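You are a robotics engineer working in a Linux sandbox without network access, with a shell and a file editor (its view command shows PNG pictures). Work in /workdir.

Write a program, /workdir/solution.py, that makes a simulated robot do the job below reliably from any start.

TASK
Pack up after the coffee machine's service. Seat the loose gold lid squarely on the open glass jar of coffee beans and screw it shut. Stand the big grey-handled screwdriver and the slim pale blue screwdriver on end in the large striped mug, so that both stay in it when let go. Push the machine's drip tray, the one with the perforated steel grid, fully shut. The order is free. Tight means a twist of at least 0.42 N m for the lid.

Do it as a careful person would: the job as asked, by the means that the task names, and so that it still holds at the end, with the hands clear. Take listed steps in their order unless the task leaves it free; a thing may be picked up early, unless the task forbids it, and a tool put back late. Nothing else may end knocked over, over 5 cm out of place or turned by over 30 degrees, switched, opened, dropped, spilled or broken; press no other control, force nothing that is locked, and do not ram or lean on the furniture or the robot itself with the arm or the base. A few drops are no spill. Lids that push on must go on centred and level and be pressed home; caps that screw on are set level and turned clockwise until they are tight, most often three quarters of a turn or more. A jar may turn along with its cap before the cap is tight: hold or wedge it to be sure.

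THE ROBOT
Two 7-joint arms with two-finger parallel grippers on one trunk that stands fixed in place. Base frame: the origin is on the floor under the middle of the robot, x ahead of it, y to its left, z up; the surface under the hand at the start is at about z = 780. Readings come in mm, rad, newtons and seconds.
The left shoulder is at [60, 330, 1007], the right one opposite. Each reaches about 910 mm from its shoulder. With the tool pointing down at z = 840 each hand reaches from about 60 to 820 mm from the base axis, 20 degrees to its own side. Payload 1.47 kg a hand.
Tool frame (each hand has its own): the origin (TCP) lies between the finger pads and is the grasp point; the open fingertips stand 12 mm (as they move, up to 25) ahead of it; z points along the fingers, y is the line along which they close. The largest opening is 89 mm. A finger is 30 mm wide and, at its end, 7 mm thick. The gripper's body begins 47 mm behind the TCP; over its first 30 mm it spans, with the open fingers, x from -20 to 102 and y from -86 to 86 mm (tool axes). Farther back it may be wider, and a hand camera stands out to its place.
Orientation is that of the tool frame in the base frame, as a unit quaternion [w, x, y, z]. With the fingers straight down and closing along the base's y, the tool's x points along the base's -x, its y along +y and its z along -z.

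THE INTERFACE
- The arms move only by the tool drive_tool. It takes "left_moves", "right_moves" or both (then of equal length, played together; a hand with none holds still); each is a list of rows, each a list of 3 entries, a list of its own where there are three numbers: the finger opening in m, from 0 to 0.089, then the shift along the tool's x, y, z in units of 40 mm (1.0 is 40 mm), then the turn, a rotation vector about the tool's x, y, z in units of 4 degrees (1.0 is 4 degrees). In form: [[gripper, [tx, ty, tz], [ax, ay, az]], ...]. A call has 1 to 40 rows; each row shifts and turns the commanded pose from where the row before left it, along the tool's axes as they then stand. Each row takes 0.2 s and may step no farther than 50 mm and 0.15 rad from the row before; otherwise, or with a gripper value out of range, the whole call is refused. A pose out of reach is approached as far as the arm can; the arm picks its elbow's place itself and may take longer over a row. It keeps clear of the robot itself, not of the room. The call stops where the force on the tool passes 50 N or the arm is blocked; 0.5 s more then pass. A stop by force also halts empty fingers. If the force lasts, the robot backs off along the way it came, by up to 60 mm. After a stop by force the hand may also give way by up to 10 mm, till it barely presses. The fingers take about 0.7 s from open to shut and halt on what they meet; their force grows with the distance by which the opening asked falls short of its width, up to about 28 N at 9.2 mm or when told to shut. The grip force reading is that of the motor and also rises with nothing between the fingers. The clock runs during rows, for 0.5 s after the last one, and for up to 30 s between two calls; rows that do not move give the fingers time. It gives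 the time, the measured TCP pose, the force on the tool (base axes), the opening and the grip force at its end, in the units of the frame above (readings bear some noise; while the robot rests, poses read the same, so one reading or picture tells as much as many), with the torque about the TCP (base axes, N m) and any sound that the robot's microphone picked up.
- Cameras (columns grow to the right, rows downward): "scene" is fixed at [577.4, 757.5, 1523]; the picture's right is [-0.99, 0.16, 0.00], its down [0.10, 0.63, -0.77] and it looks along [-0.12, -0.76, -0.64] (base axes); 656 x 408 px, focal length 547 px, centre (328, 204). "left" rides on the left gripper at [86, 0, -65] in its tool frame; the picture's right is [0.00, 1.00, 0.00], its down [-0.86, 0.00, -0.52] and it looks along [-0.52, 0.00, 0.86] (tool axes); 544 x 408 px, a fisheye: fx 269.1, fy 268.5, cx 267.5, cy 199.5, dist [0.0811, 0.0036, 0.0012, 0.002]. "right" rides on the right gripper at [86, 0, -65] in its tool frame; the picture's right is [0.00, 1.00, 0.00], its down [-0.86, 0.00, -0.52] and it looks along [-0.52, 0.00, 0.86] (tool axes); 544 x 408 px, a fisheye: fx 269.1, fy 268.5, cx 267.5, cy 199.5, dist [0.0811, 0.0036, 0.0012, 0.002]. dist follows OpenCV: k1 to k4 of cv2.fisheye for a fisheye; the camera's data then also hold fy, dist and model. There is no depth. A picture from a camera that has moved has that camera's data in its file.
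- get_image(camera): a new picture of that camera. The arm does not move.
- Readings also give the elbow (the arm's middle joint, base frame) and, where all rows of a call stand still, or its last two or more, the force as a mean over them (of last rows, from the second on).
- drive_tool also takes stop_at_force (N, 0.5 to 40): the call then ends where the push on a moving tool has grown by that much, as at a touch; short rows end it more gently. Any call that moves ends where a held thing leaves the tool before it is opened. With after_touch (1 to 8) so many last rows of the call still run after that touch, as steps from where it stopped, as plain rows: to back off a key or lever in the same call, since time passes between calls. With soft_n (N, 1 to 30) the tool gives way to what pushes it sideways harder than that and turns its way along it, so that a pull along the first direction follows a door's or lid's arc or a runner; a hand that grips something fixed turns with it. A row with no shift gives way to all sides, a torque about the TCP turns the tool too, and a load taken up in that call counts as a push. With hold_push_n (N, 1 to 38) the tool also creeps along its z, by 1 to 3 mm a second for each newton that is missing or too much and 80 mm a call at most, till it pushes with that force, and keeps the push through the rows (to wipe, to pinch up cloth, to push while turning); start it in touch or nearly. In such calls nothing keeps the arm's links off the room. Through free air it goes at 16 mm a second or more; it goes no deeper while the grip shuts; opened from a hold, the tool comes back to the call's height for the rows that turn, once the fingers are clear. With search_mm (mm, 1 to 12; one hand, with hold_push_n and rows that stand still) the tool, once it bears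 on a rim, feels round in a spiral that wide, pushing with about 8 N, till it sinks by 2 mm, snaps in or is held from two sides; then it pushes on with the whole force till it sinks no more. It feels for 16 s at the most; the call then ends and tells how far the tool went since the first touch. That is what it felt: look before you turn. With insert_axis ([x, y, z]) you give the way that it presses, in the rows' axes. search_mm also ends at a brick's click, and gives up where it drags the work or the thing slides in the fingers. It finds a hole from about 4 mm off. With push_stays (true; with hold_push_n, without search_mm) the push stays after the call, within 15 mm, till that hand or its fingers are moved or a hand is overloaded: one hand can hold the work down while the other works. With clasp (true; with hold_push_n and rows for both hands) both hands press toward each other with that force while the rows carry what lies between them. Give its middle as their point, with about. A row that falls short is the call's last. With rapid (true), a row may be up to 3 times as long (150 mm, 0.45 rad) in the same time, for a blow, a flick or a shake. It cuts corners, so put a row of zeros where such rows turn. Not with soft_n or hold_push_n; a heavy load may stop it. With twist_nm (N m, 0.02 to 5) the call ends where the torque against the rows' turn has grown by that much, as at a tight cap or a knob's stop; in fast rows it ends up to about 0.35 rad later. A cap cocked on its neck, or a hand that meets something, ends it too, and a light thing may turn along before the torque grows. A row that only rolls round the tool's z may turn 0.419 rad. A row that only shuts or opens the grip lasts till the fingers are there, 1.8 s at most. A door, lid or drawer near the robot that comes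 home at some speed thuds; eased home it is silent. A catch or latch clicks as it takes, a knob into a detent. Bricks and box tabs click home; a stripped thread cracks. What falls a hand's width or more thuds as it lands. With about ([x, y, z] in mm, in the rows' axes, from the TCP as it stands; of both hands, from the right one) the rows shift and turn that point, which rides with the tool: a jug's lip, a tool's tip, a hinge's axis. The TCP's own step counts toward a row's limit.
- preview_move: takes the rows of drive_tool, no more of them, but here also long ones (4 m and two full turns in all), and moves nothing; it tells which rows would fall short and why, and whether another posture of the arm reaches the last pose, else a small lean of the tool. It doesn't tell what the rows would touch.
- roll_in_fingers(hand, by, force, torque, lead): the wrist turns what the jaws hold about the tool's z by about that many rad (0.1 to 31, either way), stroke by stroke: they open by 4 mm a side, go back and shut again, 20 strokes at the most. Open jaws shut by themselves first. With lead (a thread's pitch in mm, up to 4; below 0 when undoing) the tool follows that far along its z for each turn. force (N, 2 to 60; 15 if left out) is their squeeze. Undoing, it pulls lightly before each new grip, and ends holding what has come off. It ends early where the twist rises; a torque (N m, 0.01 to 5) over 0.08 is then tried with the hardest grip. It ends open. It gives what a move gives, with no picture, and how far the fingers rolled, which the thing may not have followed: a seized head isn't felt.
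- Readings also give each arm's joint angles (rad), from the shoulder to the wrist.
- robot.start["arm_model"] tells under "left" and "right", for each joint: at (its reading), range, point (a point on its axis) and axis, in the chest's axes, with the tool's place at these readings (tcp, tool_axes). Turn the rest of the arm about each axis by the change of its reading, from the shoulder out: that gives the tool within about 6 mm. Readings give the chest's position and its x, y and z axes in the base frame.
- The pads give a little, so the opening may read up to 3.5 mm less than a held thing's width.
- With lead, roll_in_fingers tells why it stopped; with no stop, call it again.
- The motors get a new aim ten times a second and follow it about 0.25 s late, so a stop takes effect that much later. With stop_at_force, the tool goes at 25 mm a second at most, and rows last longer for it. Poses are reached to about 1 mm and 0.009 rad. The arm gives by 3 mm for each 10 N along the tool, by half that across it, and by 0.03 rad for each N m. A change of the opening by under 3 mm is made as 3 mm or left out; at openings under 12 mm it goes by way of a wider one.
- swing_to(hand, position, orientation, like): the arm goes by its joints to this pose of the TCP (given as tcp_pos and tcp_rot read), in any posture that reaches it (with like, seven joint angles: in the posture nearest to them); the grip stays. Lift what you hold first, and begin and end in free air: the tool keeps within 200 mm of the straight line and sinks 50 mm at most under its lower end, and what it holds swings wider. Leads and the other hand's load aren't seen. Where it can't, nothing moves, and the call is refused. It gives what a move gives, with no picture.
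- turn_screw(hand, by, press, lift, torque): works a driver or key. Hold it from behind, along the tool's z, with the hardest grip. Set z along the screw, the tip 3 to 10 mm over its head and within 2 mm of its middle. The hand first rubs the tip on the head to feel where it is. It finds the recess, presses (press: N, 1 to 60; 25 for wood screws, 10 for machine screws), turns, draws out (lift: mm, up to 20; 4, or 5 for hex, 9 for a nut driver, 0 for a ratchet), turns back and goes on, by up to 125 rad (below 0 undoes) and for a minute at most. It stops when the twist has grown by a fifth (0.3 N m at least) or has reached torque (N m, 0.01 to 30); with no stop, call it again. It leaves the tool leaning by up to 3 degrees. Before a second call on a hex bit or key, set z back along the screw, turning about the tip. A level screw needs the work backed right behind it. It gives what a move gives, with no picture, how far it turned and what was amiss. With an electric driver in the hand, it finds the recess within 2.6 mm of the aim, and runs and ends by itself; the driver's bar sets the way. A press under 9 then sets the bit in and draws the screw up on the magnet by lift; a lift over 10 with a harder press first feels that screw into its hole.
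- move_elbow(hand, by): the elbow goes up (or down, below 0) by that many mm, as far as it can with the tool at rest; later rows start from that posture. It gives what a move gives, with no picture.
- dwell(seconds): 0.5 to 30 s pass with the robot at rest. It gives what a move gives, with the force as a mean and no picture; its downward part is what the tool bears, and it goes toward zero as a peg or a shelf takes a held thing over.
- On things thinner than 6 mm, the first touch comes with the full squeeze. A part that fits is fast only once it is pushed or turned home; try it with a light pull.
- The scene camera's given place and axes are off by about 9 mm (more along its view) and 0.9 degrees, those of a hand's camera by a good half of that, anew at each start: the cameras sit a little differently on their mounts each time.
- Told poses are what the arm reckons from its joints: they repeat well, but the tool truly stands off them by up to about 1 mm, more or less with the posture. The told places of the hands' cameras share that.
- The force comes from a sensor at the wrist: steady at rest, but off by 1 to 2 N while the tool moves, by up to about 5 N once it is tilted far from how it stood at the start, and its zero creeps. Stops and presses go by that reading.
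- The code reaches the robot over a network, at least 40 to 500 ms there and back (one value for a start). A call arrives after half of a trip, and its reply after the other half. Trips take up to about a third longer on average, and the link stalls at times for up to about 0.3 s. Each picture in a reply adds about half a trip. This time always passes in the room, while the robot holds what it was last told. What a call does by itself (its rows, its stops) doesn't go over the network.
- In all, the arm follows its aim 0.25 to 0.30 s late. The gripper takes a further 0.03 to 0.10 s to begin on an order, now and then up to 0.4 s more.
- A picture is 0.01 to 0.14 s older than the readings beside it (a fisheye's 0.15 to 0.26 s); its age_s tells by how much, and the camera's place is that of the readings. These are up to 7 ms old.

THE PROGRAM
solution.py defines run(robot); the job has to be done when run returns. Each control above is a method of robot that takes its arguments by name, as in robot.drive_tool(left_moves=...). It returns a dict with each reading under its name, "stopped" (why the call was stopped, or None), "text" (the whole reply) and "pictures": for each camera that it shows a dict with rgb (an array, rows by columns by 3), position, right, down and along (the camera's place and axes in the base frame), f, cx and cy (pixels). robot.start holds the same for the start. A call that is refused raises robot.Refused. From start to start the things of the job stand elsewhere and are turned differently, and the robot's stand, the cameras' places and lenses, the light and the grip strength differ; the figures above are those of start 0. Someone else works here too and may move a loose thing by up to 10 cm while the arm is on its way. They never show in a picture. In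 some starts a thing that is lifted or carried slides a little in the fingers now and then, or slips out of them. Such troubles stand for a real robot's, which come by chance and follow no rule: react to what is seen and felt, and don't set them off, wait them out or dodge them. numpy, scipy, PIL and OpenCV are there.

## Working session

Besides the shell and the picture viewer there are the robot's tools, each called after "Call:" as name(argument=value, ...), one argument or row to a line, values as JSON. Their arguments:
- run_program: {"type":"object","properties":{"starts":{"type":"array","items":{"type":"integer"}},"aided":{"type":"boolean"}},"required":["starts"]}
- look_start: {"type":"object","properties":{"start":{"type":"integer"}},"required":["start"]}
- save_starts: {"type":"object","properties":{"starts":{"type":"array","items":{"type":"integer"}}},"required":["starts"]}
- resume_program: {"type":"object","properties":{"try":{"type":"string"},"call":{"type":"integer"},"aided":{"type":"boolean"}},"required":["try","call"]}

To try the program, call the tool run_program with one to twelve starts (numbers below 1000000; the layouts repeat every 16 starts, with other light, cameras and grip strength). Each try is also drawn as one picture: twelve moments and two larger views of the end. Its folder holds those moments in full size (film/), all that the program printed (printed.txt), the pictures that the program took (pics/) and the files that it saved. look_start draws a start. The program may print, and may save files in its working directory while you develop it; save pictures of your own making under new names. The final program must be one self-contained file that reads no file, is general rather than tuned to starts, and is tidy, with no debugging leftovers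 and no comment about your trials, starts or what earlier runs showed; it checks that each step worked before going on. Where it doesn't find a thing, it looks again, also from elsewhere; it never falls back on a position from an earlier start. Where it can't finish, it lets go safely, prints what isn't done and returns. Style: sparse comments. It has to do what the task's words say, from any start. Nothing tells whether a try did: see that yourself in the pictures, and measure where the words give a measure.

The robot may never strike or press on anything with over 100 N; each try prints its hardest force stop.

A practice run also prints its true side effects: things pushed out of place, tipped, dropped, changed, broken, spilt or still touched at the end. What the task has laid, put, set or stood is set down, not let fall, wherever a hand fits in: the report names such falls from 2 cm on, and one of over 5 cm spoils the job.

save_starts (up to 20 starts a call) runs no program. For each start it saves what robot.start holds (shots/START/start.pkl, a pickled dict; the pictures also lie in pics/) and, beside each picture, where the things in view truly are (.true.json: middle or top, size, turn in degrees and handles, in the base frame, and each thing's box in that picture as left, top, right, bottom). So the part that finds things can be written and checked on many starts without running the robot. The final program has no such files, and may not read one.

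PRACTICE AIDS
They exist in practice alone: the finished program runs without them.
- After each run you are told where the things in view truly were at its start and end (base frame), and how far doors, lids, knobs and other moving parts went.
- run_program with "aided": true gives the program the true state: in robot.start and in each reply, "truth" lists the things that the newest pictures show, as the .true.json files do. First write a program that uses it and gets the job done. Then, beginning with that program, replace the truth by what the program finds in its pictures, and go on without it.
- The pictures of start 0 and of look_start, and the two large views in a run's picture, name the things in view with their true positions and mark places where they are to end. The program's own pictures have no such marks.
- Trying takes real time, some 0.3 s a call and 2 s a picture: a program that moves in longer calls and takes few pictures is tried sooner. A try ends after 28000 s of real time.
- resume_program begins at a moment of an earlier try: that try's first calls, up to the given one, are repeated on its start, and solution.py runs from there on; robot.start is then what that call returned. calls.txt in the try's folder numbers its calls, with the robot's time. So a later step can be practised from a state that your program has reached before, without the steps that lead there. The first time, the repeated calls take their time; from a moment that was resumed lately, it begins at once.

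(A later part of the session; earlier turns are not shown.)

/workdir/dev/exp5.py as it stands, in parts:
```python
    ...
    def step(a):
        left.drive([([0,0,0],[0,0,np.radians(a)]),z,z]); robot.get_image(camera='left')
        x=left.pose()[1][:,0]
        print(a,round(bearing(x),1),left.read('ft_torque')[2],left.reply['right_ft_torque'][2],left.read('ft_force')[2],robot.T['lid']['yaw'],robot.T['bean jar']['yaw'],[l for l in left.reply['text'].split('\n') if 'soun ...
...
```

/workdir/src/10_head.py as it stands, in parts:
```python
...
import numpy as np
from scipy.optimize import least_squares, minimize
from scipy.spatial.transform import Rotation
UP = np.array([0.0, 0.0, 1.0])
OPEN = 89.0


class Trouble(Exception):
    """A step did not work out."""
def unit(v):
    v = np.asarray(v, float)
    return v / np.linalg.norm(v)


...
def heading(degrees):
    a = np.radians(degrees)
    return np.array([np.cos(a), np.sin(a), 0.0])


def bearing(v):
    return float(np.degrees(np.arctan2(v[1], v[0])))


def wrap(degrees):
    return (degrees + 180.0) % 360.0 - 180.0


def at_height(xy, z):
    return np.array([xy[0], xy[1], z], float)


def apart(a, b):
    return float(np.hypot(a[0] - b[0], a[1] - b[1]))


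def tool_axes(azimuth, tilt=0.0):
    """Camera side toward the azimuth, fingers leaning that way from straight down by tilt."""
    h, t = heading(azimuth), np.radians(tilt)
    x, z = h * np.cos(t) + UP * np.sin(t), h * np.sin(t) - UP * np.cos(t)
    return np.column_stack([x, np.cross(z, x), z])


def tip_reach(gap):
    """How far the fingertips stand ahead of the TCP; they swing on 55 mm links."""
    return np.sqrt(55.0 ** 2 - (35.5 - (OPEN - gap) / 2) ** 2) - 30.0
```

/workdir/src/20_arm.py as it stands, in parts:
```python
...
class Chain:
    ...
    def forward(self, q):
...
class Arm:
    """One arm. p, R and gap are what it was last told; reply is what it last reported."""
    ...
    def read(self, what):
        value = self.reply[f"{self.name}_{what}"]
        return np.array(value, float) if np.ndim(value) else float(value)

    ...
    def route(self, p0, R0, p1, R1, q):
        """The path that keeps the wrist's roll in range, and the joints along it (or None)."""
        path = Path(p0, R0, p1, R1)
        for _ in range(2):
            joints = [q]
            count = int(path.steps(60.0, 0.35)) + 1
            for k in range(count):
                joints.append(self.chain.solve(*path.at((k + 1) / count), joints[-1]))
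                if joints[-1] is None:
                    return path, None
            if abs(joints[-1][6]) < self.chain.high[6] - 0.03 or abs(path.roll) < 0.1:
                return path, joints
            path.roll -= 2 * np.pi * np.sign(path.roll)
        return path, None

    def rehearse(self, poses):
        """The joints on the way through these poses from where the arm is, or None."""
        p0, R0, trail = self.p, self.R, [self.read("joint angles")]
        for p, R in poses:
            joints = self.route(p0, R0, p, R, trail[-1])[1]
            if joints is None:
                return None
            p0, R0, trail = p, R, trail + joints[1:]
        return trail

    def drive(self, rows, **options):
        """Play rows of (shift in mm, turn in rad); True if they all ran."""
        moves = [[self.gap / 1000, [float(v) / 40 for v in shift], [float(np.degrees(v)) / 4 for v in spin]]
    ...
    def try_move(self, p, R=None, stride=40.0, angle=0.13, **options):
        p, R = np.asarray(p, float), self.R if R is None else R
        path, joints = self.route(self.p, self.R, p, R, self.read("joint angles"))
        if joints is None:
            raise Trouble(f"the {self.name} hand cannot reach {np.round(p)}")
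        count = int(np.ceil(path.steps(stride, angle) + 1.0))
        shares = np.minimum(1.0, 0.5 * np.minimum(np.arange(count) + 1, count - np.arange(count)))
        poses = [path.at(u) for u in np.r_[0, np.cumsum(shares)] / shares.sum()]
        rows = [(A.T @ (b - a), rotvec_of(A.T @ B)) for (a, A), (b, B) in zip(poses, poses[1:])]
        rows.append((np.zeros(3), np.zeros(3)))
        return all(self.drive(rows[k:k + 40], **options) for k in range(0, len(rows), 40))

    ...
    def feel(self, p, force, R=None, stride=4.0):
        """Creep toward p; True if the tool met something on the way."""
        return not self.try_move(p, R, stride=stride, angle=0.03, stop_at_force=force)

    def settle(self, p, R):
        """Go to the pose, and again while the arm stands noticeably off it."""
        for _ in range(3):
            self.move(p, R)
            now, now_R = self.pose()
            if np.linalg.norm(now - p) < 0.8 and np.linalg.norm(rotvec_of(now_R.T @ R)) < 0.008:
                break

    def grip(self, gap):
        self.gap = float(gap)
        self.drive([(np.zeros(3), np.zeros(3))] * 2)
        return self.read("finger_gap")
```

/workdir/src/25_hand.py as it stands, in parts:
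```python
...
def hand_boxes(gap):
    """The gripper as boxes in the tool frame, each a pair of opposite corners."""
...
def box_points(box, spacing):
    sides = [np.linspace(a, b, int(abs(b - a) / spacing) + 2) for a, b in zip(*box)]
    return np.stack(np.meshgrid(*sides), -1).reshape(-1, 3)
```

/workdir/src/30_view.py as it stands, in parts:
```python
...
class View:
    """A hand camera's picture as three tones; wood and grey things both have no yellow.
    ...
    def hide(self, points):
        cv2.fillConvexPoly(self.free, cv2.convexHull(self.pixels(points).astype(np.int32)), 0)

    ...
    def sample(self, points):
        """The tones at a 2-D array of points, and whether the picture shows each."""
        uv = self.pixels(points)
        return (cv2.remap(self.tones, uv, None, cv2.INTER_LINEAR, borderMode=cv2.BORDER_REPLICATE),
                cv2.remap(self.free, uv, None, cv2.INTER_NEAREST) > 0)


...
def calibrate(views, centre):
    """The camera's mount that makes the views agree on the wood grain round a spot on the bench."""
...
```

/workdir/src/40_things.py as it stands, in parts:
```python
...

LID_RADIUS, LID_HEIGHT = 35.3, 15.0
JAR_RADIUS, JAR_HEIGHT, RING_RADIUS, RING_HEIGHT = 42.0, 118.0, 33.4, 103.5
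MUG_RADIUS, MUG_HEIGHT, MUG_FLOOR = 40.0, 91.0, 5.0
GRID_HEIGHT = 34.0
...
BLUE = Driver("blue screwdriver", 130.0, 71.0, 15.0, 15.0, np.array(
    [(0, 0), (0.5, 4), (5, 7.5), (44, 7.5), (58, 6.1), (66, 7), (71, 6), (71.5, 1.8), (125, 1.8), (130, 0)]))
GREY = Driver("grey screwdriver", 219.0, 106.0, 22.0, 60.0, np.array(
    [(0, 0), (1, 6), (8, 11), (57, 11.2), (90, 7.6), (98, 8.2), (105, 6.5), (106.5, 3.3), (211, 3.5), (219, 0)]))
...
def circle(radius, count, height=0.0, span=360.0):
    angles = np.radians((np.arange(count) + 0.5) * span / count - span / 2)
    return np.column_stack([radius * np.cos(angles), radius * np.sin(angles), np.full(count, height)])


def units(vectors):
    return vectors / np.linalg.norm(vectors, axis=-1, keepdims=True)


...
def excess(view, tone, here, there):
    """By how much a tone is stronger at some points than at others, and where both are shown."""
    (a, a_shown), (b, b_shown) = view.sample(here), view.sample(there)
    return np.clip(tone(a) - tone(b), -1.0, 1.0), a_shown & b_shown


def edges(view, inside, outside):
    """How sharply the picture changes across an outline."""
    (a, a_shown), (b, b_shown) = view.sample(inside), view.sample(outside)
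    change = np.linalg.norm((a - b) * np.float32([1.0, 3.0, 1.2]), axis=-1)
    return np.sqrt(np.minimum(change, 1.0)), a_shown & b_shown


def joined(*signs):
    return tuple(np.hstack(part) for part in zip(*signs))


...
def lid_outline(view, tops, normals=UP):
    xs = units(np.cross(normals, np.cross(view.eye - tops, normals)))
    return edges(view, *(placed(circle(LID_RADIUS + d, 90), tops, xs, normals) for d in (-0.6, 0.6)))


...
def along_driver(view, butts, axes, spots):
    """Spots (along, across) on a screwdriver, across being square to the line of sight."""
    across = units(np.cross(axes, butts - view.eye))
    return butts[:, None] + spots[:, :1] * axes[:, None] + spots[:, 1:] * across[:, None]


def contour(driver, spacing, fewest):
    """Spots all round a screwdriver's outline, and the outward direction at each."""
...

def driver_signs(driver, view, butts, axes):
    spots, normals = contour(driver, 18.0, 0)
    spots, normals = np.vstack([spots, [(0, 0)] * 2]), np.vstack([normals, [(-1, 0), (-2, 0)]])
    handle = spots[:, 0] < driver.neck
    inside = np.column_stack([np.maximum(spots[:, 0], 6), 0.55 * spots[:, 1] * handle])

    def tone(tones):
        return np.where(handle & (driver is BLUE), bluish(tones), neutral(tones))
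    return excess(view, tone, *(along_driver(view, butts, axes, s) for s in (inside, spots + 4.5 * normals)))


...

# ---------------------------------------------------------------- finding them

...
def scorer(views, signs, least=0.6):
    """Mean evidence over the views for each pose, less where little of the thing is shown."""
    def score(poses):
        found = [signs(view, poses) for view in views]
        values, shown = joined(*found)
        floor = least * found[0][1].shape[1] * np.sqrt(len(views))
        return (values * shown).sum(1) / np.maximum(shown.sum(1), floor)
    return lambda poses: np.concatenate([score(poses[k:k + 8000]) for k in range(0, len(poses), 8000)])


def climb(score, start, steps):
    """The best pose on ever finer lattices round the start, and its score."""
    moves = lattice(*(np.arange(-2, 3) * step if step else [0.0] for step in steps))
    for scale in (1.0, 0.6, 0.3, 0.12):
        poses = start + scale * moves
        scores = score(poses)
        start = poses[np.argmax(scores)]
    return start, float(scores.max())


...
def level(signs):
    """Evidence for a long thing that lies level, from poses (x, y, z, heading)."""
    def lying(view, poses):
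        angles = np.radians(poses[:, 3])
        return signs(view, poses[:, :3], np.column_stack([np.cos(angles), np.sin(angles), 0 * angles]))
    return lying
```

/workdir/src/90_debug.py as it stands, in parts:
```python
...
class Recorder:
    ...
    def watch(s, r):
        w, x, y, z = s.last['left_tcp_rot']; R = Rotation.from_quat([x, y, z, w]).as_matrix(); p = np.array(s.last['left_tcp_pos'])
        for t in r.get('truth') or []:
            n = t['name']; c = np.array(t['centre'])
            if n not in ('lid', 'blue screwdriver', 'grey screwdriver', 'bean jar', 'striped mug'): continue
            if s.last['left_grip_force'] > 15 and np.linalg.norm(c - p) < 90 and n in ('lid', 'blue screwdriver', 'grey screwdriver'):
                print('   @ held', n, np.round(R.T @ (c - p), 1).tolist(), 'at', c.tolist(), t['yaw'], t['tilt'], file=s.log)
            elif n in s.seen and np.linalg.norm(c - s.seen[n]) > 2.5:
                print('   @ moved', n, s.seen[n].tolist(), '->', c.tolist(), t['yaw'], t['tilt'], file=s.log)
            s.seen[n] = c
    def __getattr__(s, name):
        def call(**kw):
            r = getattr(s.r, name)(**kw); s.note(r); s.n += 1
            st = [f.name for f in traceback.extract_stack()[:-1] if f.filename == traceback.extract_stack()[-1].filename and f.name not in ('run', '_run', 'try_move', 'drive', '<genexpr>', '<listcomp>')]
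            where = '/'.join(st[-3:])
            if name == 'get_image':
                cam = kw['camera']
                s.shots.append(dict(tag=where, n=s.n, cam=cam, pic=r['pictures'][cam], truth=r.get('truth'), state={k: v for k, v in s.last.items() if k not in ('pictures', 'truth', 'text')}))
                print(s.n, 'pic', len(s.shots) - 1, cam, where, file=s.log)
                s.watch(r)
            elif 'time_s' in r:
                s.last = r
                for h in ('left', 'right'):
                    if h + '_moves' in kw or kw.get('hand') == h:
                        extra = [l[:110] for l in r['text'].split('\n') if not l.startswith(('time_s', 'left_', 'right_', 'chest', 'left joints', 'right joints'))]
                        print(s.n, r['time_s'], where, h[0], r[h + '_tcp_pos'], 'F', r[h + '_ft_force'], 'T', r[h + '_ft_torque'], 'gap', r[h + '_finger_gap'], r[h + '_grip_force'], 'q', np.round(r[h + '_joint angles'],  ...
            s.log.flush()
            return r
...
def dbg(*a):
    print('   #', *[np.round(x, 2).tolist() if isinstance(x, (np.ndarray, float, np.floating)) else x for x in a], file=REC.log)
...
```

```bash
cd /workdir && python3 - <<'E'
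s=open('src/10_head.py').read()
s=s.replace("from scipy.optimize import least_squares, minimize","from scipy.optimize import least_squares")
s=s.replace("OPEN = 89.0\n","STILL = (np.zeros(3), np.zeros(3))\nBENCH = 780.0\nOPEN = 89.0\n")
open('src/10_head.py','w').write(s)

s=open('src/20_arm.py').read()
a=s.index('    def rehearse'); b=s.index('    def drive')
s=s[:a]+'''    def rehearse(self, poses):
        """The joints along each leg through these poses from where the arm is, or None."""
        p0, R0, q, legs = self.p, self.R, self.read("joint angles"), []
        for p, R in poses:
            joints = self.route(p0, R0, p, R, q)[1]
            if joints is None:
                return None
            legs.append(joints[1:])
            p0, R0, q = p, R, joints[-1]
        return legs

'''+s[b:]
s=s.replace("path.steps(60.0, 0.35)","path.steps(35.0, 0.25)")
s=s.replace("rows.append((np.zeros(3), np.zeros(3)))","rows.append(STILL)").replace("[(np.zeros(3), np.zeros(3))] * 2","[STILL] * 2")
open('src/20_arm.py','w').write(s)

s=open('src/40_things.py').read()
a=s.index('# ---------------------------------------------------------------- finding them')
s=s[:a]
s=s.replace("LID_RADIUS, LID_HEIGHT = 35.3, 15.0\nJAR_RADIUS, JAR_HEIGHT, RING_RADIUS, RING_HEIGHT = 42.0, 118.0, 33.4, 103.5",
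 'TRAY, LID, JAR, MUG = "drip tray", "lid", "bean jar", "striped mug"\nLID_RADIUS, LID_HEIGHT, LID_SEATED, LID_PITCH = 35.3, 15.0, 124.5, 4.0\nJAR_RADIUS, RING_RADIUS, RING_HEIGHT = 42.0, 33.4, 104.0')
s=s.replace("0.55 * spots[:, 1] * handle","0.35 * spots[:, 1] * handle").replace("spots + 4.5 * normals","spots + 6 * normals")
open('src/40_things.py','w').write(s)
E
cat > src/50_find.py <<'E'
# ---------------------------------------------------------------- finding them

def lattice(*axes):
    return np.stack(np.meshgrid(*axes), -1).reshape(-1, len(axes))


def scorer(views, signs):
    """Mean evidence over the views for each pose, less where little of the thing is shown."""
    def score(poses):
        found = [signs(view, poses) for view in views]
        values, shown = joined(*found)
        floor = 0.6 * found[0][1].shape[1] * np.sqrt(len(views))
        return (values * shown).sum(1) / np.maximum(shown.sum(1), floor)
    return lambda poses: np.concatenate([score(poses[k:k + 8000]) for k in range(0, len(poses), 8000)])


def climb(score, start, steps):
    """The best pose on ever finer lattices round the start, and its score."""
    moves = lattice(*(np.arange(-2, 3) * step if step else [0.0] for step in steps))
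    for scale in (1.0, 0.6, 0.3, 0.12):
        poses = start + scale * moves
        scores = score(poses)
        start = poses[np.argmax(scores)]
    return start, float(scores.max())


def search(score, centre, reach, step, headings=None, count=4):
    """The best distinct poses (x, y, z, and a heading if any) round the centre, with their scores."""
    span = np.arange(-(reach // step), reach // step + 1) * step
    axes, steps = [centre[0] + span, centre[1] + span, [centre[2]]], [step / 2, step / 2, 0]
    if headings is not None:
        axes.append(headings)
        steps.append((headings[1] - headings[0]) / 2)
    poses = lattice(*axes)
    scores, found = score(poses), []
    for _ in range(count):
        best = poses[np.argmax(scores)]
        found.append(climb(score, best, steps))
        scores[np.abs(poses - best).max(axis=1) < 2.5 * step] = -1.0
    return sorted(found, key=lambda fit: -fit[1])


def level(signs):
    """Evidence for a long thing that lies level, from poses (x, y, z, heading)."""
    def lying(view, poses):
        angles = np.radians(poses[:, 3])
        return signs(view, poses[:, :3], np.column_stack([np.cos(angles), np.sin(angles), 0 * angles]))
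    return lying


def find_round(signs, outline, height, step, least, views, near, reach):
    centre, score = search(scorer(views, signs), at_height(near, BENCH + height), reach, step)[0]
    fine, edge = climb(scorer(views, outline), centre, [1.5, 1.5, 0])
    dbg("round", signs.__name__, centre, score, fine, edge)
    return fine if score > least else None


def find_tray(views, near, reach):
    centre = at_height(near, BENCH + GRID_HEIGHT)
    pose, score = search(scorer(views, level(tray_signs)), centre, reach, 5, np.arange(-24, 25, 6))[0]
    dbg("tray", pose, score)
    return pose if score > 0.65 else None


def driver_likeness(driver, view, butt, axis):
    """From 0 to 1: the handle's flanks, its ends and the shaft all stand out from the wood, on both sides."""
    spots, normals = contour(driver, 5.0, 2)
    handle, end = spots[:, 0] < driver.neck + 1, np.abs(normals[:, 0]) > 0.6
    depth = np.where(handle, 1.6, np.abs(spots[:, 1]))[:, None]
    inside, outside, core = (along_driver(view, butt[None], axis[None], s)
                             for s in (spots - depth * normals, spots + 2.2 * normals, spots[handle] * [1, 0.5]))
    tones = np.median(view.sample(core)[0][0], axis=0)
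    if tones[LIGHT] < 4.25 or tones[WARM] > (0.0 if driver is BLUE else 0.15):
        return 0.0
    cooler, shown = (part.reshape(2, -1).min(0) for part in excess(view, lambda t: -t[..., WARM] / 0.3, inside, outside))
    parts = [part[:len(shown)] for part in (handle & ~end, end, ~handle)]
    means = [np.maximum(cooler, 0)[part & shown].sum() / max((part & shown).sum(), 0.6 * part.sum()) for part in parts]
    return float(np.prod(means) ** (1 / 3))


def find_driver(driver, views, near, reach):
    """The butt and the heading of a screwdriver that lies on the bench."""
    centre, found = at_height(near, BENCH + driver.width / 2), []
    for view in views:
        rough, fine = (scorer([view], level(partial(signs, driver))) for signs in (driver_signs, driver_outline))
        for pose, _ in search(rough, centre, reach, 8, np.arange(0, 360, 8), 16):
            pose = climb(lambda poses: fine(poses) + 0.3 * rough(poses), pose, [3, 3, 0, 2])[0]
            found.append((driver_likeness(driver, view, pose[:3], heading(pose[3])), pose))
        likeness, pose = max(found, key=lambda fit: fit[0])
        dbg(driver.name, pose, likeness, sorted([round(f[0], 2) for f in found if apart(f[1], pose) > 15])[-2:])
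        if likeness > (0.38 if driver is BLUE else 0.5):
            return pose
    return None


FINDERS = {
    TRAY: find_tray,
    LID: partial(find_round, lid_signs, lid_outline, LID_HEIGHT, 6, 0.62),
    JAR: partial(find_round, jar_signs, jar_outline, RING_HEIGHT, 3, 0.42),
    MUG: partial(find_round, mug_signs, mug_outline, MUG_HEIGHT, 6, 0.58),
    BLUE.name: partial(find_driver, BLUE),
    GREY.name: partial(find_driver, GREY),
}


def fit_lid(view, top, normal, steps):
    """The lid's top near a pose, with steps along and then about the tool's x and y (z: along only)."""
    R = view.hand[1]

    def place(moves):
        return top + moves[:, :3] @ R.T, units(normal + np.cross(np.radians(moves[:, 3:]) @ R[:, :2].T, normal))
    outline = scorer([view], lambda view, moves: lid_outline(view, *place(moves)))
    move, score = climb(lambda moves: outline(moves) - 0.006 * np.linalg.norm(moves, axis=1), np.zeros(5), steps)
    top, normal = (part[0] for part in place(move[None]))
    dbg("lid fit", move, score, top, normal)
    return top, normal, score


def find_standing(driver, views, mug):
    """The tip and the axis of a screwdriver that leans in the mug, and how well the pictures bear it out."""
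    floor = at_height(mug, BENCH + MUG_FLOOR)

    def place(poses):
        tips = floor + np.pad(poses[:, :2], ((0, 0), (0, 1)))
        axes = units(tips - mug - np.pad(poses[:, 2:], ((0, 0), (0, 1))))
        return tips - driver.length * axes, axes

    def signs(view, poses):
        spots, normals = contour(driver, 5.0, 2)
        handle = (spots[:, 0] < min(driver.neck, driver.length - 85))
        spots, normals = spots[handle], normals[handle]
        rim, inner, outer, core = (along_driver(view, *place(poses), s) for s in (
            spots - 0.8 * normals, spots - 2.5 * normals, spots + 0.8 * normals, spots + 3.0 * normals))
        return joined(edges(view, rim, outer), excess(view, bluish if driver is BLUE else neutral, inner, core))
    spots = lattice(*[np.arange(-32.0, 33.0, 4.0)] * 2)
    spots = spots[np.hypot(*spots.T) < 35]
    poses = np.array([(*tip, *top) for tip in spots[::4] for top in spots])
    score = scorer(views, signs)
    pose, value = climb(score, poses[np.argmax(score(poses))], [3, 3, 2, 2])
    butt, axis = (part[0] for part in place(pose[None]))
    dbg("standing", driver.name, pose, value, butt + axis * driver.length / 2)
    return butt, axis, value


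E
cat > src/60_room.py <<'E'
# ---------------------------------------------------------------- keeping clear

# Boxes round the machine's body, spout and tray, from the foot of the shut tray's front.
MACHINE = np.array([[(45, -126, -50), (450, 126, 330)], [(20, -45, 105), (60, 45, 290)], [(0, -110, -50), (60, 110, 36)]])
WALL = -380.0
MARGIN = 20.0


def outside(beyond):
    """The least signed distance to a solid, from how far each point lies beyond its faces."""
    return float((np.linalg.norm(np.maximum(beyond, 0), axis=1) + np.minimum(beyond.max(axis=1), 0)).min())


def rod_points(driver, butt, axis, start, end):
    """Points all round a stretch of a screwdriver."""
    places = np.linspace(start, end, 6)
    radius = np.interp(places, *driver.profile.T).max() + 1
    side = unit(np.cross(axis, [0.1, 1.0, 0.2]))
    ring = circle(radius, 6) @ [side, np.cross(axis, side), axis]
    return (butt + places[:, None, None] * axis + ring).reshape(-1, 3)


class Room:
    """Where the things were last seen."""

    def __init__(self):
        self.seen = {}
        self.stood = {}
        self.machine = None

    def by_machine(self, points):
        front, way = self.machine
        return (points - front) @ np.column_stack([way, np.cross(UP, way), UP])

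    def gaps(self, points):
        """How near the points come to each thing that stands in the way."""
        def upright(name, radius, height):
            off = np.hypot(*(points - self.seen[name][:3])[:, :2].T)
            return outside(np.column_stack([off - radius, points[:, 2] - BENCH - height]))
        gaps = {}
        if self.machine:
            local = self.by_machine(points)
            gaps["machine"] = min(outside(np.maximum(low - local, local - high)) for low, high in MACHINE)
        if JAR in self.seen:
            gaps[JAR] = upright(JAR, JAR_RADIUS, LID_SEATED)
        if MUG in self.seen:
            gaps[MUG] = upright(MUG, MUG_RADIUS, MUG_HEIGHT)
            # the handle may point any way, so its reach counts for less
            gaps["handle"] = 12 + 0.3 * upright(MUG, 75.0, 80.0)
        for name, (butt, axis, driver) in self.stood.items():
            along = np.clip((points - butt) @ axis, 0, driver.length)
            gaps[name] = np.linalg.norm(points - butt - along[:, None] * axis, axis=1).min() - driver.width / 2
        return gaps

    def risk(self, arm, trail, gap, load=(), meant=()):
        """How closely the arm and its load shave past things other than those meant; 0 is clear."""
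        hand = np.vstack([box_points(box, 16.0) for box in hand_boxes(gap)])
        least = {"wrist": 100 * (arm.chain.high[6] - abs(trail[-1][6]))}
        for q in trail:
            p, R, joints, _ = arm.chain.forward(q)
            found = list(self.gaps(hand @ R.T + p).items())
            found += [(name, d - 50) for name, d in self.gaps(np.linspace(joints[3], joints[5], 8)).items()
                      if name != "handle"]
            for part in load:
                found += [(name, d) for name, d in self.gaps(part @ R.T + p).items() if name not in meant]
            if self.machine:
                found.append(("wall", self.by_machine(joints[3])[1] - WALL - 125))
            for name, d in found:
                least[name] = min(d, least.get(name, d))
        self.last = least
        return sum(max(0.0, MARGIN - d) ** 2 for name, d in least.items() if load or name not in meant)


E
cat > src/70_job.py <<'E'
# ---------------------------------------------------------------- the job

CAMERA, SIGHT = np.array([86.0, 0.0, -65.0]), unit([-0.4, 0.0, 0.92])
PARK = {"left": np.array([400.0, 260.0, BENCH + 290]), "right": np.array([340.0, -130.0, BENCH + 280])}
# x, y, azimuth and tilt of the left hand's looks over the bench
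SURVEY = [(400, 260, 180, -5), (420, 220, 270, -5), (520, 240, 360, 25), (640, 200, 360, 30), (450, 330, 80, 5)]
TIGHT = 0.62

# parts: clouds of points on the thing; point, axis: the lid's top or the butt; all in the tool frame
Held = namedtuple("Held", "name width parts point axis origin")


def aimed(target, distance, azimuth, tilt):
    """The pose from which the hand's camera has the target in clear view."""
    R = tool_axes(azimuth, tilt)
    return target - R @ (CAMERA + distance * SIGHT), R


def aligned(first, second, onto_first, onto_second):
    """The turn that takes one direction onto another, and a second one as near as it can."""
    def frame(a, b):
        b = unit(b - a * (a @ b))
        return np.column_stack([a, b, np.cross(a, b)])
    return frame(onto_first, onto_second) @ frame(first, second).T


class Job:
    def __init__(self, robot):
        self.robot = robot
        self.left, self.right = Arm(robot, "left"), Arm(robot, "right")
        self.room = Room()
        self.mount = None
        self.held = None
        self.lid_on = False

    # ---- moving and looking

    def safest(self, arm, routes, gap=None, meant=(), whole=False):
        """The number of the earliest route that is in reach and about as clear as any."""
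        load = self.held.parts if self.held and arm is self.left else ()
        gap = arm.read("finger_gap") if gap is None else gap
        best, least = None, 700.0
        for k, route in enumerate(routes):
            if 6 * k >= least:
                break
            legs = arm.rehearse(route)
            if legs:
                trail = sum(legs[1:], legs[0] if whole else legs[0][-1:])
                risk = self.room.risk(arm, trail, gap, load, meant) + 6 * k
                if risk < least:
                    best, least, why = k, risk, self.room.last
        if best is None:
            raise Trouble(f"the {arm.name} hand has no clear way to {np.round(routes[0][-1][0])}")
        if least > 0: dbg("safest", best, least, {k: round(v) for k, v in why.items() if v < 20})
        return best

    def travel(self, arm, *goals):
        """Go through free air to the best of these poses."""
        p, R = goals[self.safest(arm, [[goal] for goal in goals])]
        routes = [[(p, R)]]
        for top in (max(arm.p[2], p[2]), BENCH + 290):
            routes.append([(at_height(arm.p, top), arm.R), (at_height(p, top), R), (p, R)])
        for turned in (R, arm.R, tool_axes(0 if arm is self.left else 150)):
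            routes.append([(arm.p + 40 * UP, arm.R), (PARK[arm.name], turned), (p, R)])
        for pose in routes[self.safest(arm, routes, whole=True)]:
            arm.move(*pose)
            self.check_hold()

    def check_hold(self):
        if self.held and abs(self.left.read("finger_gap") - self.held.width) > 6:
            raise Trouble(f"the {self.held.name} slipped out of the fingers")

    def look(self, arm, hiding=True):
        picture = self.robot.get_image(camera=arm.name)["pictures"][arm.name]
        calibrated = arm is self.left and self.mount is not None
        view = View(picture, arm.pose(), arm.read("finger_gap"), self.mount if calibrated else np.zeros(6))
        if hiding and self.held and arm is self.left:
            for part in self.held.parts:
                view.hide(part @ view.hand[1].T + view.hand[0])
        return view

    def survey(self, *names):
        """Look over the bench from several sides, and again from other places for what is missing."""
        for name in names:
            self.room.seen.pop(name, None)
        for shift in ([0, 0, 250], [40, 60, 320], [-40, -50, 290]):
            views = []
            for x, y, azimuth, tilt in SURVEY:
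                p = np.add([x, y, BENCH], shift)
                self.travel(self.left, *[(p + rise * UP, tool_axes(azimuth + aside, tilt))
                                         for rise in (0, 60) for aside in (0, 25, -25)])
                views.append(self.look(self.left))
            if self.mount is None:
                mount, agreeing = calibrate(views, np.array([500.0, 250.0, BENCH]))
                if agreeing < 150:
                    continue
                self.mount = mount
            for name in names:
                if name not in self.room.seen:
                    pose = FINDERS[name](views[3:] + views[:3], (540, 210), 340)
                    if pose is not None:
                        self.room.seen[name] = pose
            if all(name in self.room.seen for name in names):
                return

    def sight(self, name, viewpoints):
        """Look at a thing from close by until it is where it was last seen; its pose."""
        for _ in range(4):
            if name not in self.room.seen:
                self.survey(name)
                if name not in self.room.seen:
                    raise Trouble(f"the {name} is nowhere to be seen")
            expected = self.room.seen[name]
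            self.travel(self.left, *viewpoints(expected))
            pose = FINDERS[name]([self.look(self.left)], expected, 130)
            if pose is None:
                del self.room.seen[name]
                continue
            self.room.seen[name] = pose
            if apart(pose, expected) < 15:
                return pose
        raise Trouble(f"the {name} could not be made out")

    def confirm(self, name):
        """A last look before the hand commits itself; the thing's pose."""
        expected = self.room.seen[name]
        pose = FINDERS[name]([self.look(self.left)], expected, 16)
        if pose is None or apart(pose, expected) > 14:
            raise Trouble(f"the {name} is no longer where it was")
        return pose

    def rise(self):
        left = self.left
        if left.p[2] < BENCH + 200 or self.held:
            left.move(at_height(left.p, max(left.p[2], BENCH + 200)), stride=20)

    def put_back(self):
        left, (p, R) = self.left, self.held.origin
        self.travel(left, (p + 170 * UP, R))
        left.move(p + 30 * UP, stride=25)
        left.feel(p - 4 * UP, 4)
        left.grip(min(OPEN, self.held.width + 22))
        self.held = None
        self.rise()

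    def back_off(self):
        """After a mishap: bring the left hand up into free air, keeping only what it really holds."""
        left = self.left
        left.drive([STILL])
        if self.held and abs(left.read("finger_gap") - self.held.width) > 6:
            self.held = None
        if not self.held and left.gap == 0:
            left.grip(min(OPEN, left.read("finger_gap") + 22))
        self.rise()

    # ---- the drip tray

    def spot_tray(self):
        for p in ([340, -190, BENCH + 280], [310, -100, BENCH + 310], [330, -260, BENCH + 310]):
            self.right.move(p, tool_axes(180))
            tray = find_tray([self.look(self.right)], (430, -180), 200)
            if tray is not None:
                return tray
        raise Trouble("the drip tray is nowhere to be seen")

    def shut_tray(self):
        right = self.right
        right.move(at_height(right.p, max(right.p[2], BENCH + 180)))
        tray = self.spot_tray()
        way, azimuth, front = heading(tray[3]), tray[3] + 180, at_height(tray, BENCH + 40)
        self.room.machine = at_height(front + 115 * way, BENCH), way
        right.move(at_height(front - 50 * way, BENCH + 180), tool_axes(azimuth))
        right.grip(0)
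        right.move(front - 45 * way, tool_axes(azimuth, -10))
        stops = []
        for force in (14, 26):
            if not (right.feel(right.p + 70 * way, force, tool_axes(azimuth, -25), stride=5)
                    or right.feel(right.p + 120 * way, force, stride=5)):
                raise Trouble("the fingers missed the drip tray")
            stops.append(right.pose()[0])
            latched = "click" in right.reply["text"]
            right.move(right.p - 25 * way)
            if latched:
                break
        right.move(right.p - 20 * way)
        right.gap = OPEN
        right.move(at_height(stops[-1] - 110 * way, BENCH + 230), tool_axes(azimuth))
        shut = at_height(stops[-1] + 25 * way, BENCH)
        tray = find_tray([self.look(right)], shut - 50 * way, 90)
        if tray is None or apart(tray, shut) > 25 or not (latched or apart(*stops) < 2):
            raise Trouble("the drip tray is not home")
        self.room.machine = shut, way
        self.travel(right, (PARK["right"], tool_axes(180)))

    # ---- the jar

    def take_lid(self):
        left = self.left

        def above(lid):
            away = bearing(lid - self.room.seen.get(JAR, lid))
            routes = [[(at_height(lid, BENCH + z), tool_axes(away + aside)) for z in (200, 20)]
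                      for aside in (0, 30, -30, 60, -60, 90, -90, 135, -135, 180)]
            return routes[self.safest(left, routes, OPEN)][:1]
        left.gap = OPEN
        lid = self.sight(LID, above)
        R = tool_axes(bearing(left.R[:, 0]))
        left.move(at_height(lid, BENCH + 70), R)
        lid = self.confirm(LID)
        left.settle(at_height(lid, BENCH + 36), R)
        if left.feel(at_height(lid, BENCH + 20.5), 5):
            raise Trouble("a finger met something beside the lid")
        width = left.grip(0)
        if abs(width - 2 * LID_RADIUS) > 4:
            raise Trouble("the fingers did not get the lid")
        p, R = left.pose()
        top = fit_lid(self.look(left), at_height(p, BENCH + LID_HEIGHT), UP, [2, 1, 0, 0, 0])[0]
        shape = np.vstack([circle(LID_RADIUS + 2, 24, z) for z in (2.0, -LID_HEIGHT - 4)])
        self.held = Held(LID, width, [(top + shape - p) @ R], (top - p) @ R, UP @ R, (p, R))
        left.move(p + 25 * UP, stride=10)
        self.rise()
        self.check_hold()

    def holding_route(self, jar):
        """The right hand's way to a level grip round the jar."""
        routes = []
        for aside in (20, 10, 30, 0, 40, -10, -20):
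            azimuth = bearing(jar - self.right.chain.points[0]) + aside
            R = tool_axes(azimuth, 80)
            grip = at_height(jar, BENCH + 58) - 6 * R[:, 2]
            before = grip - 110 * R[:, 2]
            routes.append([(at_height(grip - 190 * heading(azimuth), BENCH + 230), tool_axes(azimuth, 30)),
                           (before + 60 * UP, R), (before, R), (grip, R)])
        return routes[self.safest(self.right, routes, OPEN, meant=(JAR,))]

    def stroke_range(self, jar):
        """The azimuths between which the left hand can twist without meeting the right hand's camera."""
        middle = bearing(self.holding_route(jar)[-1][1][:, 2])
        ranges = [(middle + start, middle + max(start - 70, -45)) for start in range(45, -20, -10)]
        for start, end in ranges:
            legs = self.left.rehearse([(at_height(jar, BENCH + 135), tool_axes(a)) for a in (start, end)])
            rolls = [leg[-1][6] for leg in legs or ()]
            if rolls and max(np.abs(rolls)) < 2.85 and rolls[0] > rolls[1]:
                return start, end
        raise Trouble("the left hand cannot twist above the jar")

    def seat_lid(self):
        left = self.left

        def beside(jar):
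            R = tool_axes(self.stroke_range(jar)[0])
            return [(at_height(jar - 50 * R[:, 0], BENCH + 175), R)]
        jar = self.sight(JAR, beside)
        p, R = left.pose()
        top, normal, _ = fit_lid(self.look(left, hiding=False), p + R @ self.held.point, R @ self.held.axis,
                                 [1.5, 0, 1.5, 0, 2])
        point, axis = (top - p) @ R, normal @ R
        self.held = self.held._replace(point=point, axis=axis)
        R = aligned(axis, np.array([1.0, 0, 0]), UP, R[:, 0]) if abs(axis[0]) > 0.05 else tool_axes(bearing(R[:, 0]))
        p = at_height(jar, BENCH + LID_SEATED) - R @ point
        left.move(p + 30 * UP, R)
        left.settle(p + 16 * UP, R)
        if not left.feel(p - 9 * UP, 4, stride=2):
            raise Trouble("the jar is not under the lid")
        dbg("seat", left.pose()[0] - p); self.look(left)
        if left.pose()[0][2] > p[2] + 3:
            left.drive([STILL] * 3, hold_push_n=4, search_mm=4)
            left.p, left.R = left.pose()
            dbg("searched", left.pose()[0] - p); self.look(left)
        self.check_hold()
        if left.pose()[0][2] > p[2] + 3:
            raise Trouble("the lid did not go down over the jar's neck")
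        self.room.seen[JAR] = at_height(left.pose()[0] + left.pose()[1] @ point, jar[2])
        left.grip(82)
        self.held, self.lid_on = None, True

    def lid_on_jar(self):
        """The middle of the lid's top, if it sits level on the jar."""
        expected = at_height(self.room.seen[JAR], BENCH + LID_SEATED)
        view = self.look(self.left)
        top = fit_lid(view, expected, UP, [2.5, 2.5, 0, 0, 0])[0]
        fit_lid(view, top, UP, [1, 1, 1.5, 2, 2])
        return top

    def twist(self, start, end):
        """Screw the lid down stroke by stroke until it resists with the full torque."""
        left, turned, snug = self.left, 0.0, False
        top = self.lid_on_jar()
        while turned < 600:
            grip = top + (5.5 - LID_PITCH * min(turned, 300) / 360) * UP
            left.settle(grip, tool_axes(start))
            rest = left.read("ft_torque")[2]
            if abs(left.grip(0) - 2 * LID_RADIUS) > 4:
                raise Trouble("the fingers did not get the lid")
            if not snug:
                rows = [([0, 0, LID_PITCH / 72], [0, 0, np.radians(5)])] * int((start - end) / 5)
                snug = not left.drive(rows + [STILL], twist_nm=0.2)
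            while snug and wrap(bearing(left.R[:, 0]) - end) > 0 and left.read("ft_torque")[2] - rest < TIGHT:
                left.drive([(np.zeros(3), [0, 0, np.radians(2.5)]), STILL, STILL])
            turned += wrap(start - bearing(left.pose()[1][:, 0]))
            tight = left.read("ft_torque")[2] - rest >= TIGHT
            dbg("turned", turned, left.read("ft_torque")[2] - rest)
            left.grip(82)
            if tight:
                return turned
        raise Trouble("the lid turns without getting tight")

    def screw_lid(self):
        left, right, jar = self.left, self.right, self.room.seen[JAR]
        route, (start, end) = self.holding_route(jar), self.stroke_range(jar)
        left.settle(at_height(jar, BENCH + LID_SEATED + 5.5), tool_axes(start))
        self.lid_on_jar()
        right.gap = OPEN
        self.travel(right, route[0])
        done = 1
        try:
            for done in (2, 3):
                right.move(*route[done - 1])
            p, R = route[3]
            right.settle(p - 50 * R[:, 2], R)
            if right.feel(p, 5) or abs(right.grip(0) - 2 * JAR_RADIUS) > 6:
                raise Trouble("the right hand did not get round the jar")
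            turned = self.twist(start, end)
        finally:
            left.grip(OPEN)
            self.rise()
            right.grip(OPEN)
            for pose in route[:done][::-1]:
                right.move(*pose, stride=20)
            self.travel(right, (PARK["right"], tool_axes(180)))
        if turned < 150:
            raise Trouble("the lid jammed before it was down")

    def close_jar(self):
        if not self.lid_on:
            if not self.held:
                self.take_lid()
            self.seat_lid()
        self.screw_lid()

    # ---- the screwdrivers

    def take_driver(self, driver):
        left, opening = self.left, driver.width + 22

        def above(pose):
            middle = pose[:3] + heading(pose[3]) * driver.length / 2
            return [aimed(middle, 270, pose[3] + aside, tilt) for aside in (0, 60, -60, 180) for tilt in (30, 10)]

        def grasp(pose, tilt):
            R = tool_axes(pose[3], tilt)
            spot = at_height(pose[:3] + heading(pose[3]) * (driver.grip - 4), BENCH + 1.5)
            return spot - R @ [-15 * np.sin(np.radians(tilt * 3)), 0, tip_reach(driver.width)], R
        left.gap = opening
        pose = self.sight(driver.name, above)
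        tilts = (30, 25, 20, 15, 10, 5, 0)
        routes = [[(p + 120 * UP, R), (p, R)] for p, R in (grasp(pose, tilt) for tilt in tilts)]
        tilt = tilts[self.safest(left, routes, opening)]
        p, R = grasp(pose, tilt)
        self.travel(left, (p + 120 * UP, R))
        left.move(p + 70 * UP)
        seen = self.confirm(driver.name)
        way = heading(seen[3])
        pose = np.r_[seen[:3] + way * (way @ (pose - seen)[:3]), seen[3]]
        p, R = grasp(pose, tilt)
        left.settle(p + 25 * UP, R)
        if left.feel(p, 4, stride=3) and left.p[2] > p[2] + 4:
            raise Trouble(f"a finger met something beside the {driver.name}")
        width = left.grip(0)
        if abs(width - driver.width) > 4.5:
            raise Trouble(f"the fingers did not get the {driver.name}")
        p, R = left.pose()
        butt, axis = (pose[:3] - p) @ R * [1, 0, 1], unit(way @ R * [1, 0, 1])
        parts = [rod_points(driver, butt, axis, *span) for span in ((-5, driver.neck), (driver.neck + 3, driver.length))]
        self.held = Held(driver.name, width, parts, butt, axis, (p, R))
        self.look(left)
        left.move(p + 25 * UP, stride=10)
        self.rise()
        self.check_hold()
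        self.look(left)

    def insertions(self, driver, mug):
        """Routes that lower the held screwdriver into the mug, leaning as it will come to rest."""
        held = self.held
        tip = held.point + driver.length * held.axis
        lean, back = (10, 15) if driver is BLUE else (32, 27)
        others = [bearing(-axis) for _, axis, _ in self.room.stood.values()]
        routes = []
        for body in (130, 110, 150, 90, 170, 70, 190, 50, 210, 230):
            leanings = [(others[0] + side * swing, side * 10) for swing in (60, 100) for side in (1, -1)] if others else [
                (body + (170 if driver is BLUE else -110), 0)]
            for azimuth, aside in leanings:
                def pose(height, back, lean):
                    down = -np.sin(np.radians(lean)) * heading(azimuth) - np.cos(np.radians(lean)) * UP
                    R = aligned(held.axis, np.array([0, 0, -1.0]), down, heading(body))
                    spot = mug + aside * heading(azimuth + 90) - back * heading(azimuth)
                    return at_height(spot, BENCH + height) - R @ tip, R
                routes.append([pose(135, 0, 15), pose(80, 0, 15), pose(18, back, lean), pose(MUG_FLOOR, back, lean)])
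        return routes

    def stand_driver(self, driver):
        left = self.left
        if not self.held:
            self.take_driver(driver)

        def beside(mug):
            return [aimed(mug + aside * heading(azimuth + 90), distance, azimuth, -15)
                    for distance in (300, 340) for azimuth in (130, 100, 160, 70) for aside in (-85, 85)]
        mug = self.sight(MUG, beside)
        routes = self.insertions(driver, mug)
        meant = (MUG, "handle", *self.room.stood)
        hover, mouth, low, floor = routes[self.safest(left, routes, driver.width + 20, meant)]
        self.travel(left, hover)
        self.look(left)
        if left.feel(mouth[0], 3, mouth[1]) or left.feel(low[0], 4, low[1]):
            raise Trouble(f"the {driver.name} met something on its way into the mug")
        if not left.feel(floor[0] - 14 * UP, 3, stride=2):
            raise Trouble(f"the {driver.name} did not meet the mug's floor")
        dbg("floor", left.pose()[0] - floor[0]); self.look(left)
        self.check_hold()
        left.grip(driver.width + 20)
        self.held = None
        del self.room.seen[driver.name]
        left.move(left.p - 50 * left.R[:, 2], stride=12)
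        left.move(left.p + 70 * UP)
        self.inspect_mug([*(d for _, _, d in self.room.stood.values()), driver])

    def inspect_mug(self, drivers):
        """Note how the screwdrivers stand in the mug."""
        left, views = self.left, []
        left.gap = OPEN
        for azimuth in (130, 60):
            self.travel(left, *[aimed(self.room.seen[MUG] + 30 * UP, distance, azimuth + aside, tilt)
                                for distance in (260, 300) for aside in (0, 30) for tilt in (5, -10)])
            views.append(self.look(left))
        mug = FINDERS[MUG](views, self.room.seen[MUG], 60)
        if mug is not None:
            self.room.seen[MUG] = mug
        for driver in drivers:
            butt, axis, score = find_standing(driver, views, self.room.seen[MUG])
            self.room.stood[driver.name] = butt, axis, driver

    # ---- the whole

    def persist(self, step, *arguments):
        """Try a step until it works; True if it did."""
        for _ in range(5):
            try:
                step(*arguments)
                return True
            except (Trouble, self.robot.Refused) as trouble:
                print(f"trying again: {trouble}")
                dbg("TROUBLE", str(trouble))
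                self.back_off()
        if self.held:
            self.put_back()
        return False


def run(robot):
    job = Job(robot)
    undone = []
    if not job.persist(job.shut_tray):
        undone.append("the drip tray is not shut")
    job.persist(job.survey, LID, JAR, MUG, BLUE.name, GREY.name)
    if not job.persist(job.close_jar):
        undone.append("the jar is not screwed shut")
    for driver in (BLUE, GREY):
        if not job.persist(job.stand_driver, driver):
            undone.append(f"the {driver.name} is not in the mug")
    print("not done: " + "; ".join(undone) if undone else "all done")
E
python3 - <<'E'
s=open('/workdir/src/90_debug.py').read()
s=s.replace("'q', np.round(r[h + '_joint angles'], 1).tolist(),","'e', round(r[h + '_elbow'][1]), 'j7', r[h + '_joint angles'][6],")
s=s.replace("""            if s.last['left_grip_force'] > 15""","""            if n not in s.seen: print('   @ first', n, c.tolist(), t['yaw'], file=s.log)
            if s.last['left_grip_force'] > 15""")
s=s.replace("f.name not in ('run', '_run',","f.name not in ('run', '_run', 'persist', 'move', 'look',")
open('/workdir/src/90_debug.py','w').write(s)
E
cat > build.sh <<'E'
#!/bin/bash
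cd /workdir && cat src/[1-8]*.py src/90_debug.py > solution.py && python3 -c "import ast;ast.parse(open('solution.py').read())" && wc -l solution.py
E
chmod +x build.sh && ./build.sh
```

```text
1274 solution.py
```

Call:
run_program(
  starts=[0],
  aided=true,
)

```text
start 0: the program ran to its end; ended at 348 s after 157 calls; force stops 0; side effects: none; picture: runs/013_start0/film.png
truly, at the start (base frame, mm): bean jar middle [405.0, 309.0, 839.0], turned 6.0 degrees; grey screwdriver middle [799.0, 170.0, 791.0], turned -178.0 degrees; striped mug middle [586.0, -9.0, 825.0], turned -149.0 degrees; blue screwdriver middle [688.0, 144.0, 787.0], turned -172.0 degrees; drip tray middle [553.0, -213.0, 805.0], slid to 115.0 (shut 0.0, open 230.0); cup size dial middle [568.0, -125.0, 1056.0], turned to 0.0 degrees (shut 0.0, open 120.0); power key middle [566.0, -178.0, 1053.0], slid to -0.0 (shut 0.0, open 2.0); coffee key middle [565.0, -206.0, 1053.0], slid to -0.0 (shut 0.0, open 2.0); rinse key middle [566.0, -234.0, 1053.0], slid to -0.0 (shut 0.0, open 2.0); aroma dial middle [568.0, -285.0, 1053.0], turned to 0.0 degrees (shut 0.0, open 120.0); rail bracket middle [641.0, -268.0, 1057.0], slid to 0.0 (shut 0.0, open 8.0); coffee spout middle [542.0, -206.0, 927.0], slid to 0.0 (shut 0.0, open 12.0); brew unit middle [702.0, -252.0, 945.0], turned 180.0 degrees; service door middle [697.0, -301.0, 957.0], turned to 0.0 degrees (shut 0.0, open 100.0); drip grid middle [460.0, -199.0, 813.0], turned 180.0 degrees; coffee machine middle [744.0, -199.0, 942.0], turned 180.0 degrees
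truly, at the end (base frame, mm): bean jar middle [410.0, 312.0, 839.0], turned 6.0 degrees; grey screwdriver middle [633.0, 4.0, 872.0], turned -4.0 degrees; striped mug middle [586.0, -9.0, 825.0], turned -149.0 degrees; blue screwdriver middle [605.0, -6.0, 839.0], turned -72.0 degrees; drip tray middle [668.0, -213.0, 805.0], slid to -0.0 (shut 0.0, open 230.0); cup size dial middle [568.0, -125.0, 1056.0], turned to 0.0 degrees (shut 0.0, open 120.0); coffee spout middle [542.0, -206.0, 926.0], slid to 0.1 (shut 0.0, open 12.0); flat brush middle [659.0, 73.0, 784.0], turned -170.0 degrees; front rail screw middle [630.0, -262.0, 1055.0], turned to 0.0 degrees (shut 0.0, open 720.0); coffee machine middle [744.0, -199.0, 942.0], turned 180.0 degrees; rail bracket middle [641.0, -268.0, 1057.0], slid to -0.0 (shut 0.0, open 8.0); old outlet valve middle [796.0, 16.0, 798.0], turned 180.0 degrees; brew unit middle [702.0, -252.0, 945.0], turned 180.0 degrees; drip grid middle [575.0, -199.0, 813.0], turned 180.0 degrees; torch switch middle [663.0, 285.0, 816.0], slid to -0.0 (shut 0.0, open 6.0); syringe middle [833.0, 117.0, 788.0], turned -41.0 degrees
truly, parts that move: drip tray slides from 0 (shut) to 230 (open) mm: 115 at the start, -0 to 115 on the way, -0 at the end; cup size dial turns from 0 (shut) to 120 (open) degrees: 0 at the start, 0 to 0 on the way, 0 at the end; power key slides from 0 (shut) to 2 (open) mm: -0 at the start, -0 to -0 on the way, -0 at the end; coffee key slides from 0 (shut) to 2 (open) mm: -0 at the start, -0 to -0 on the way, -0 at the end; rinse key slides from 0 (shut) to 2 (open) mm: -0 at the start, -0 to -0 on the way, -0 at the end; aroma dial turns from 0 (shut) to 120 (open) degrees: 0 at the start, 0 to 0 on the way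, 0 at the end; rail bracket slides from 0 (shut) to 8 (open) mm: 0 at the start, 0 to 0 on the way, -0 at the end; coffee spout slides from 0 (shut) to 12 (open) mm: 0 at the start, 0 to 0.1 on the way, 0.1 at the end
trying again: the right hand did not get round the jar
all done
cpu 18.1
```

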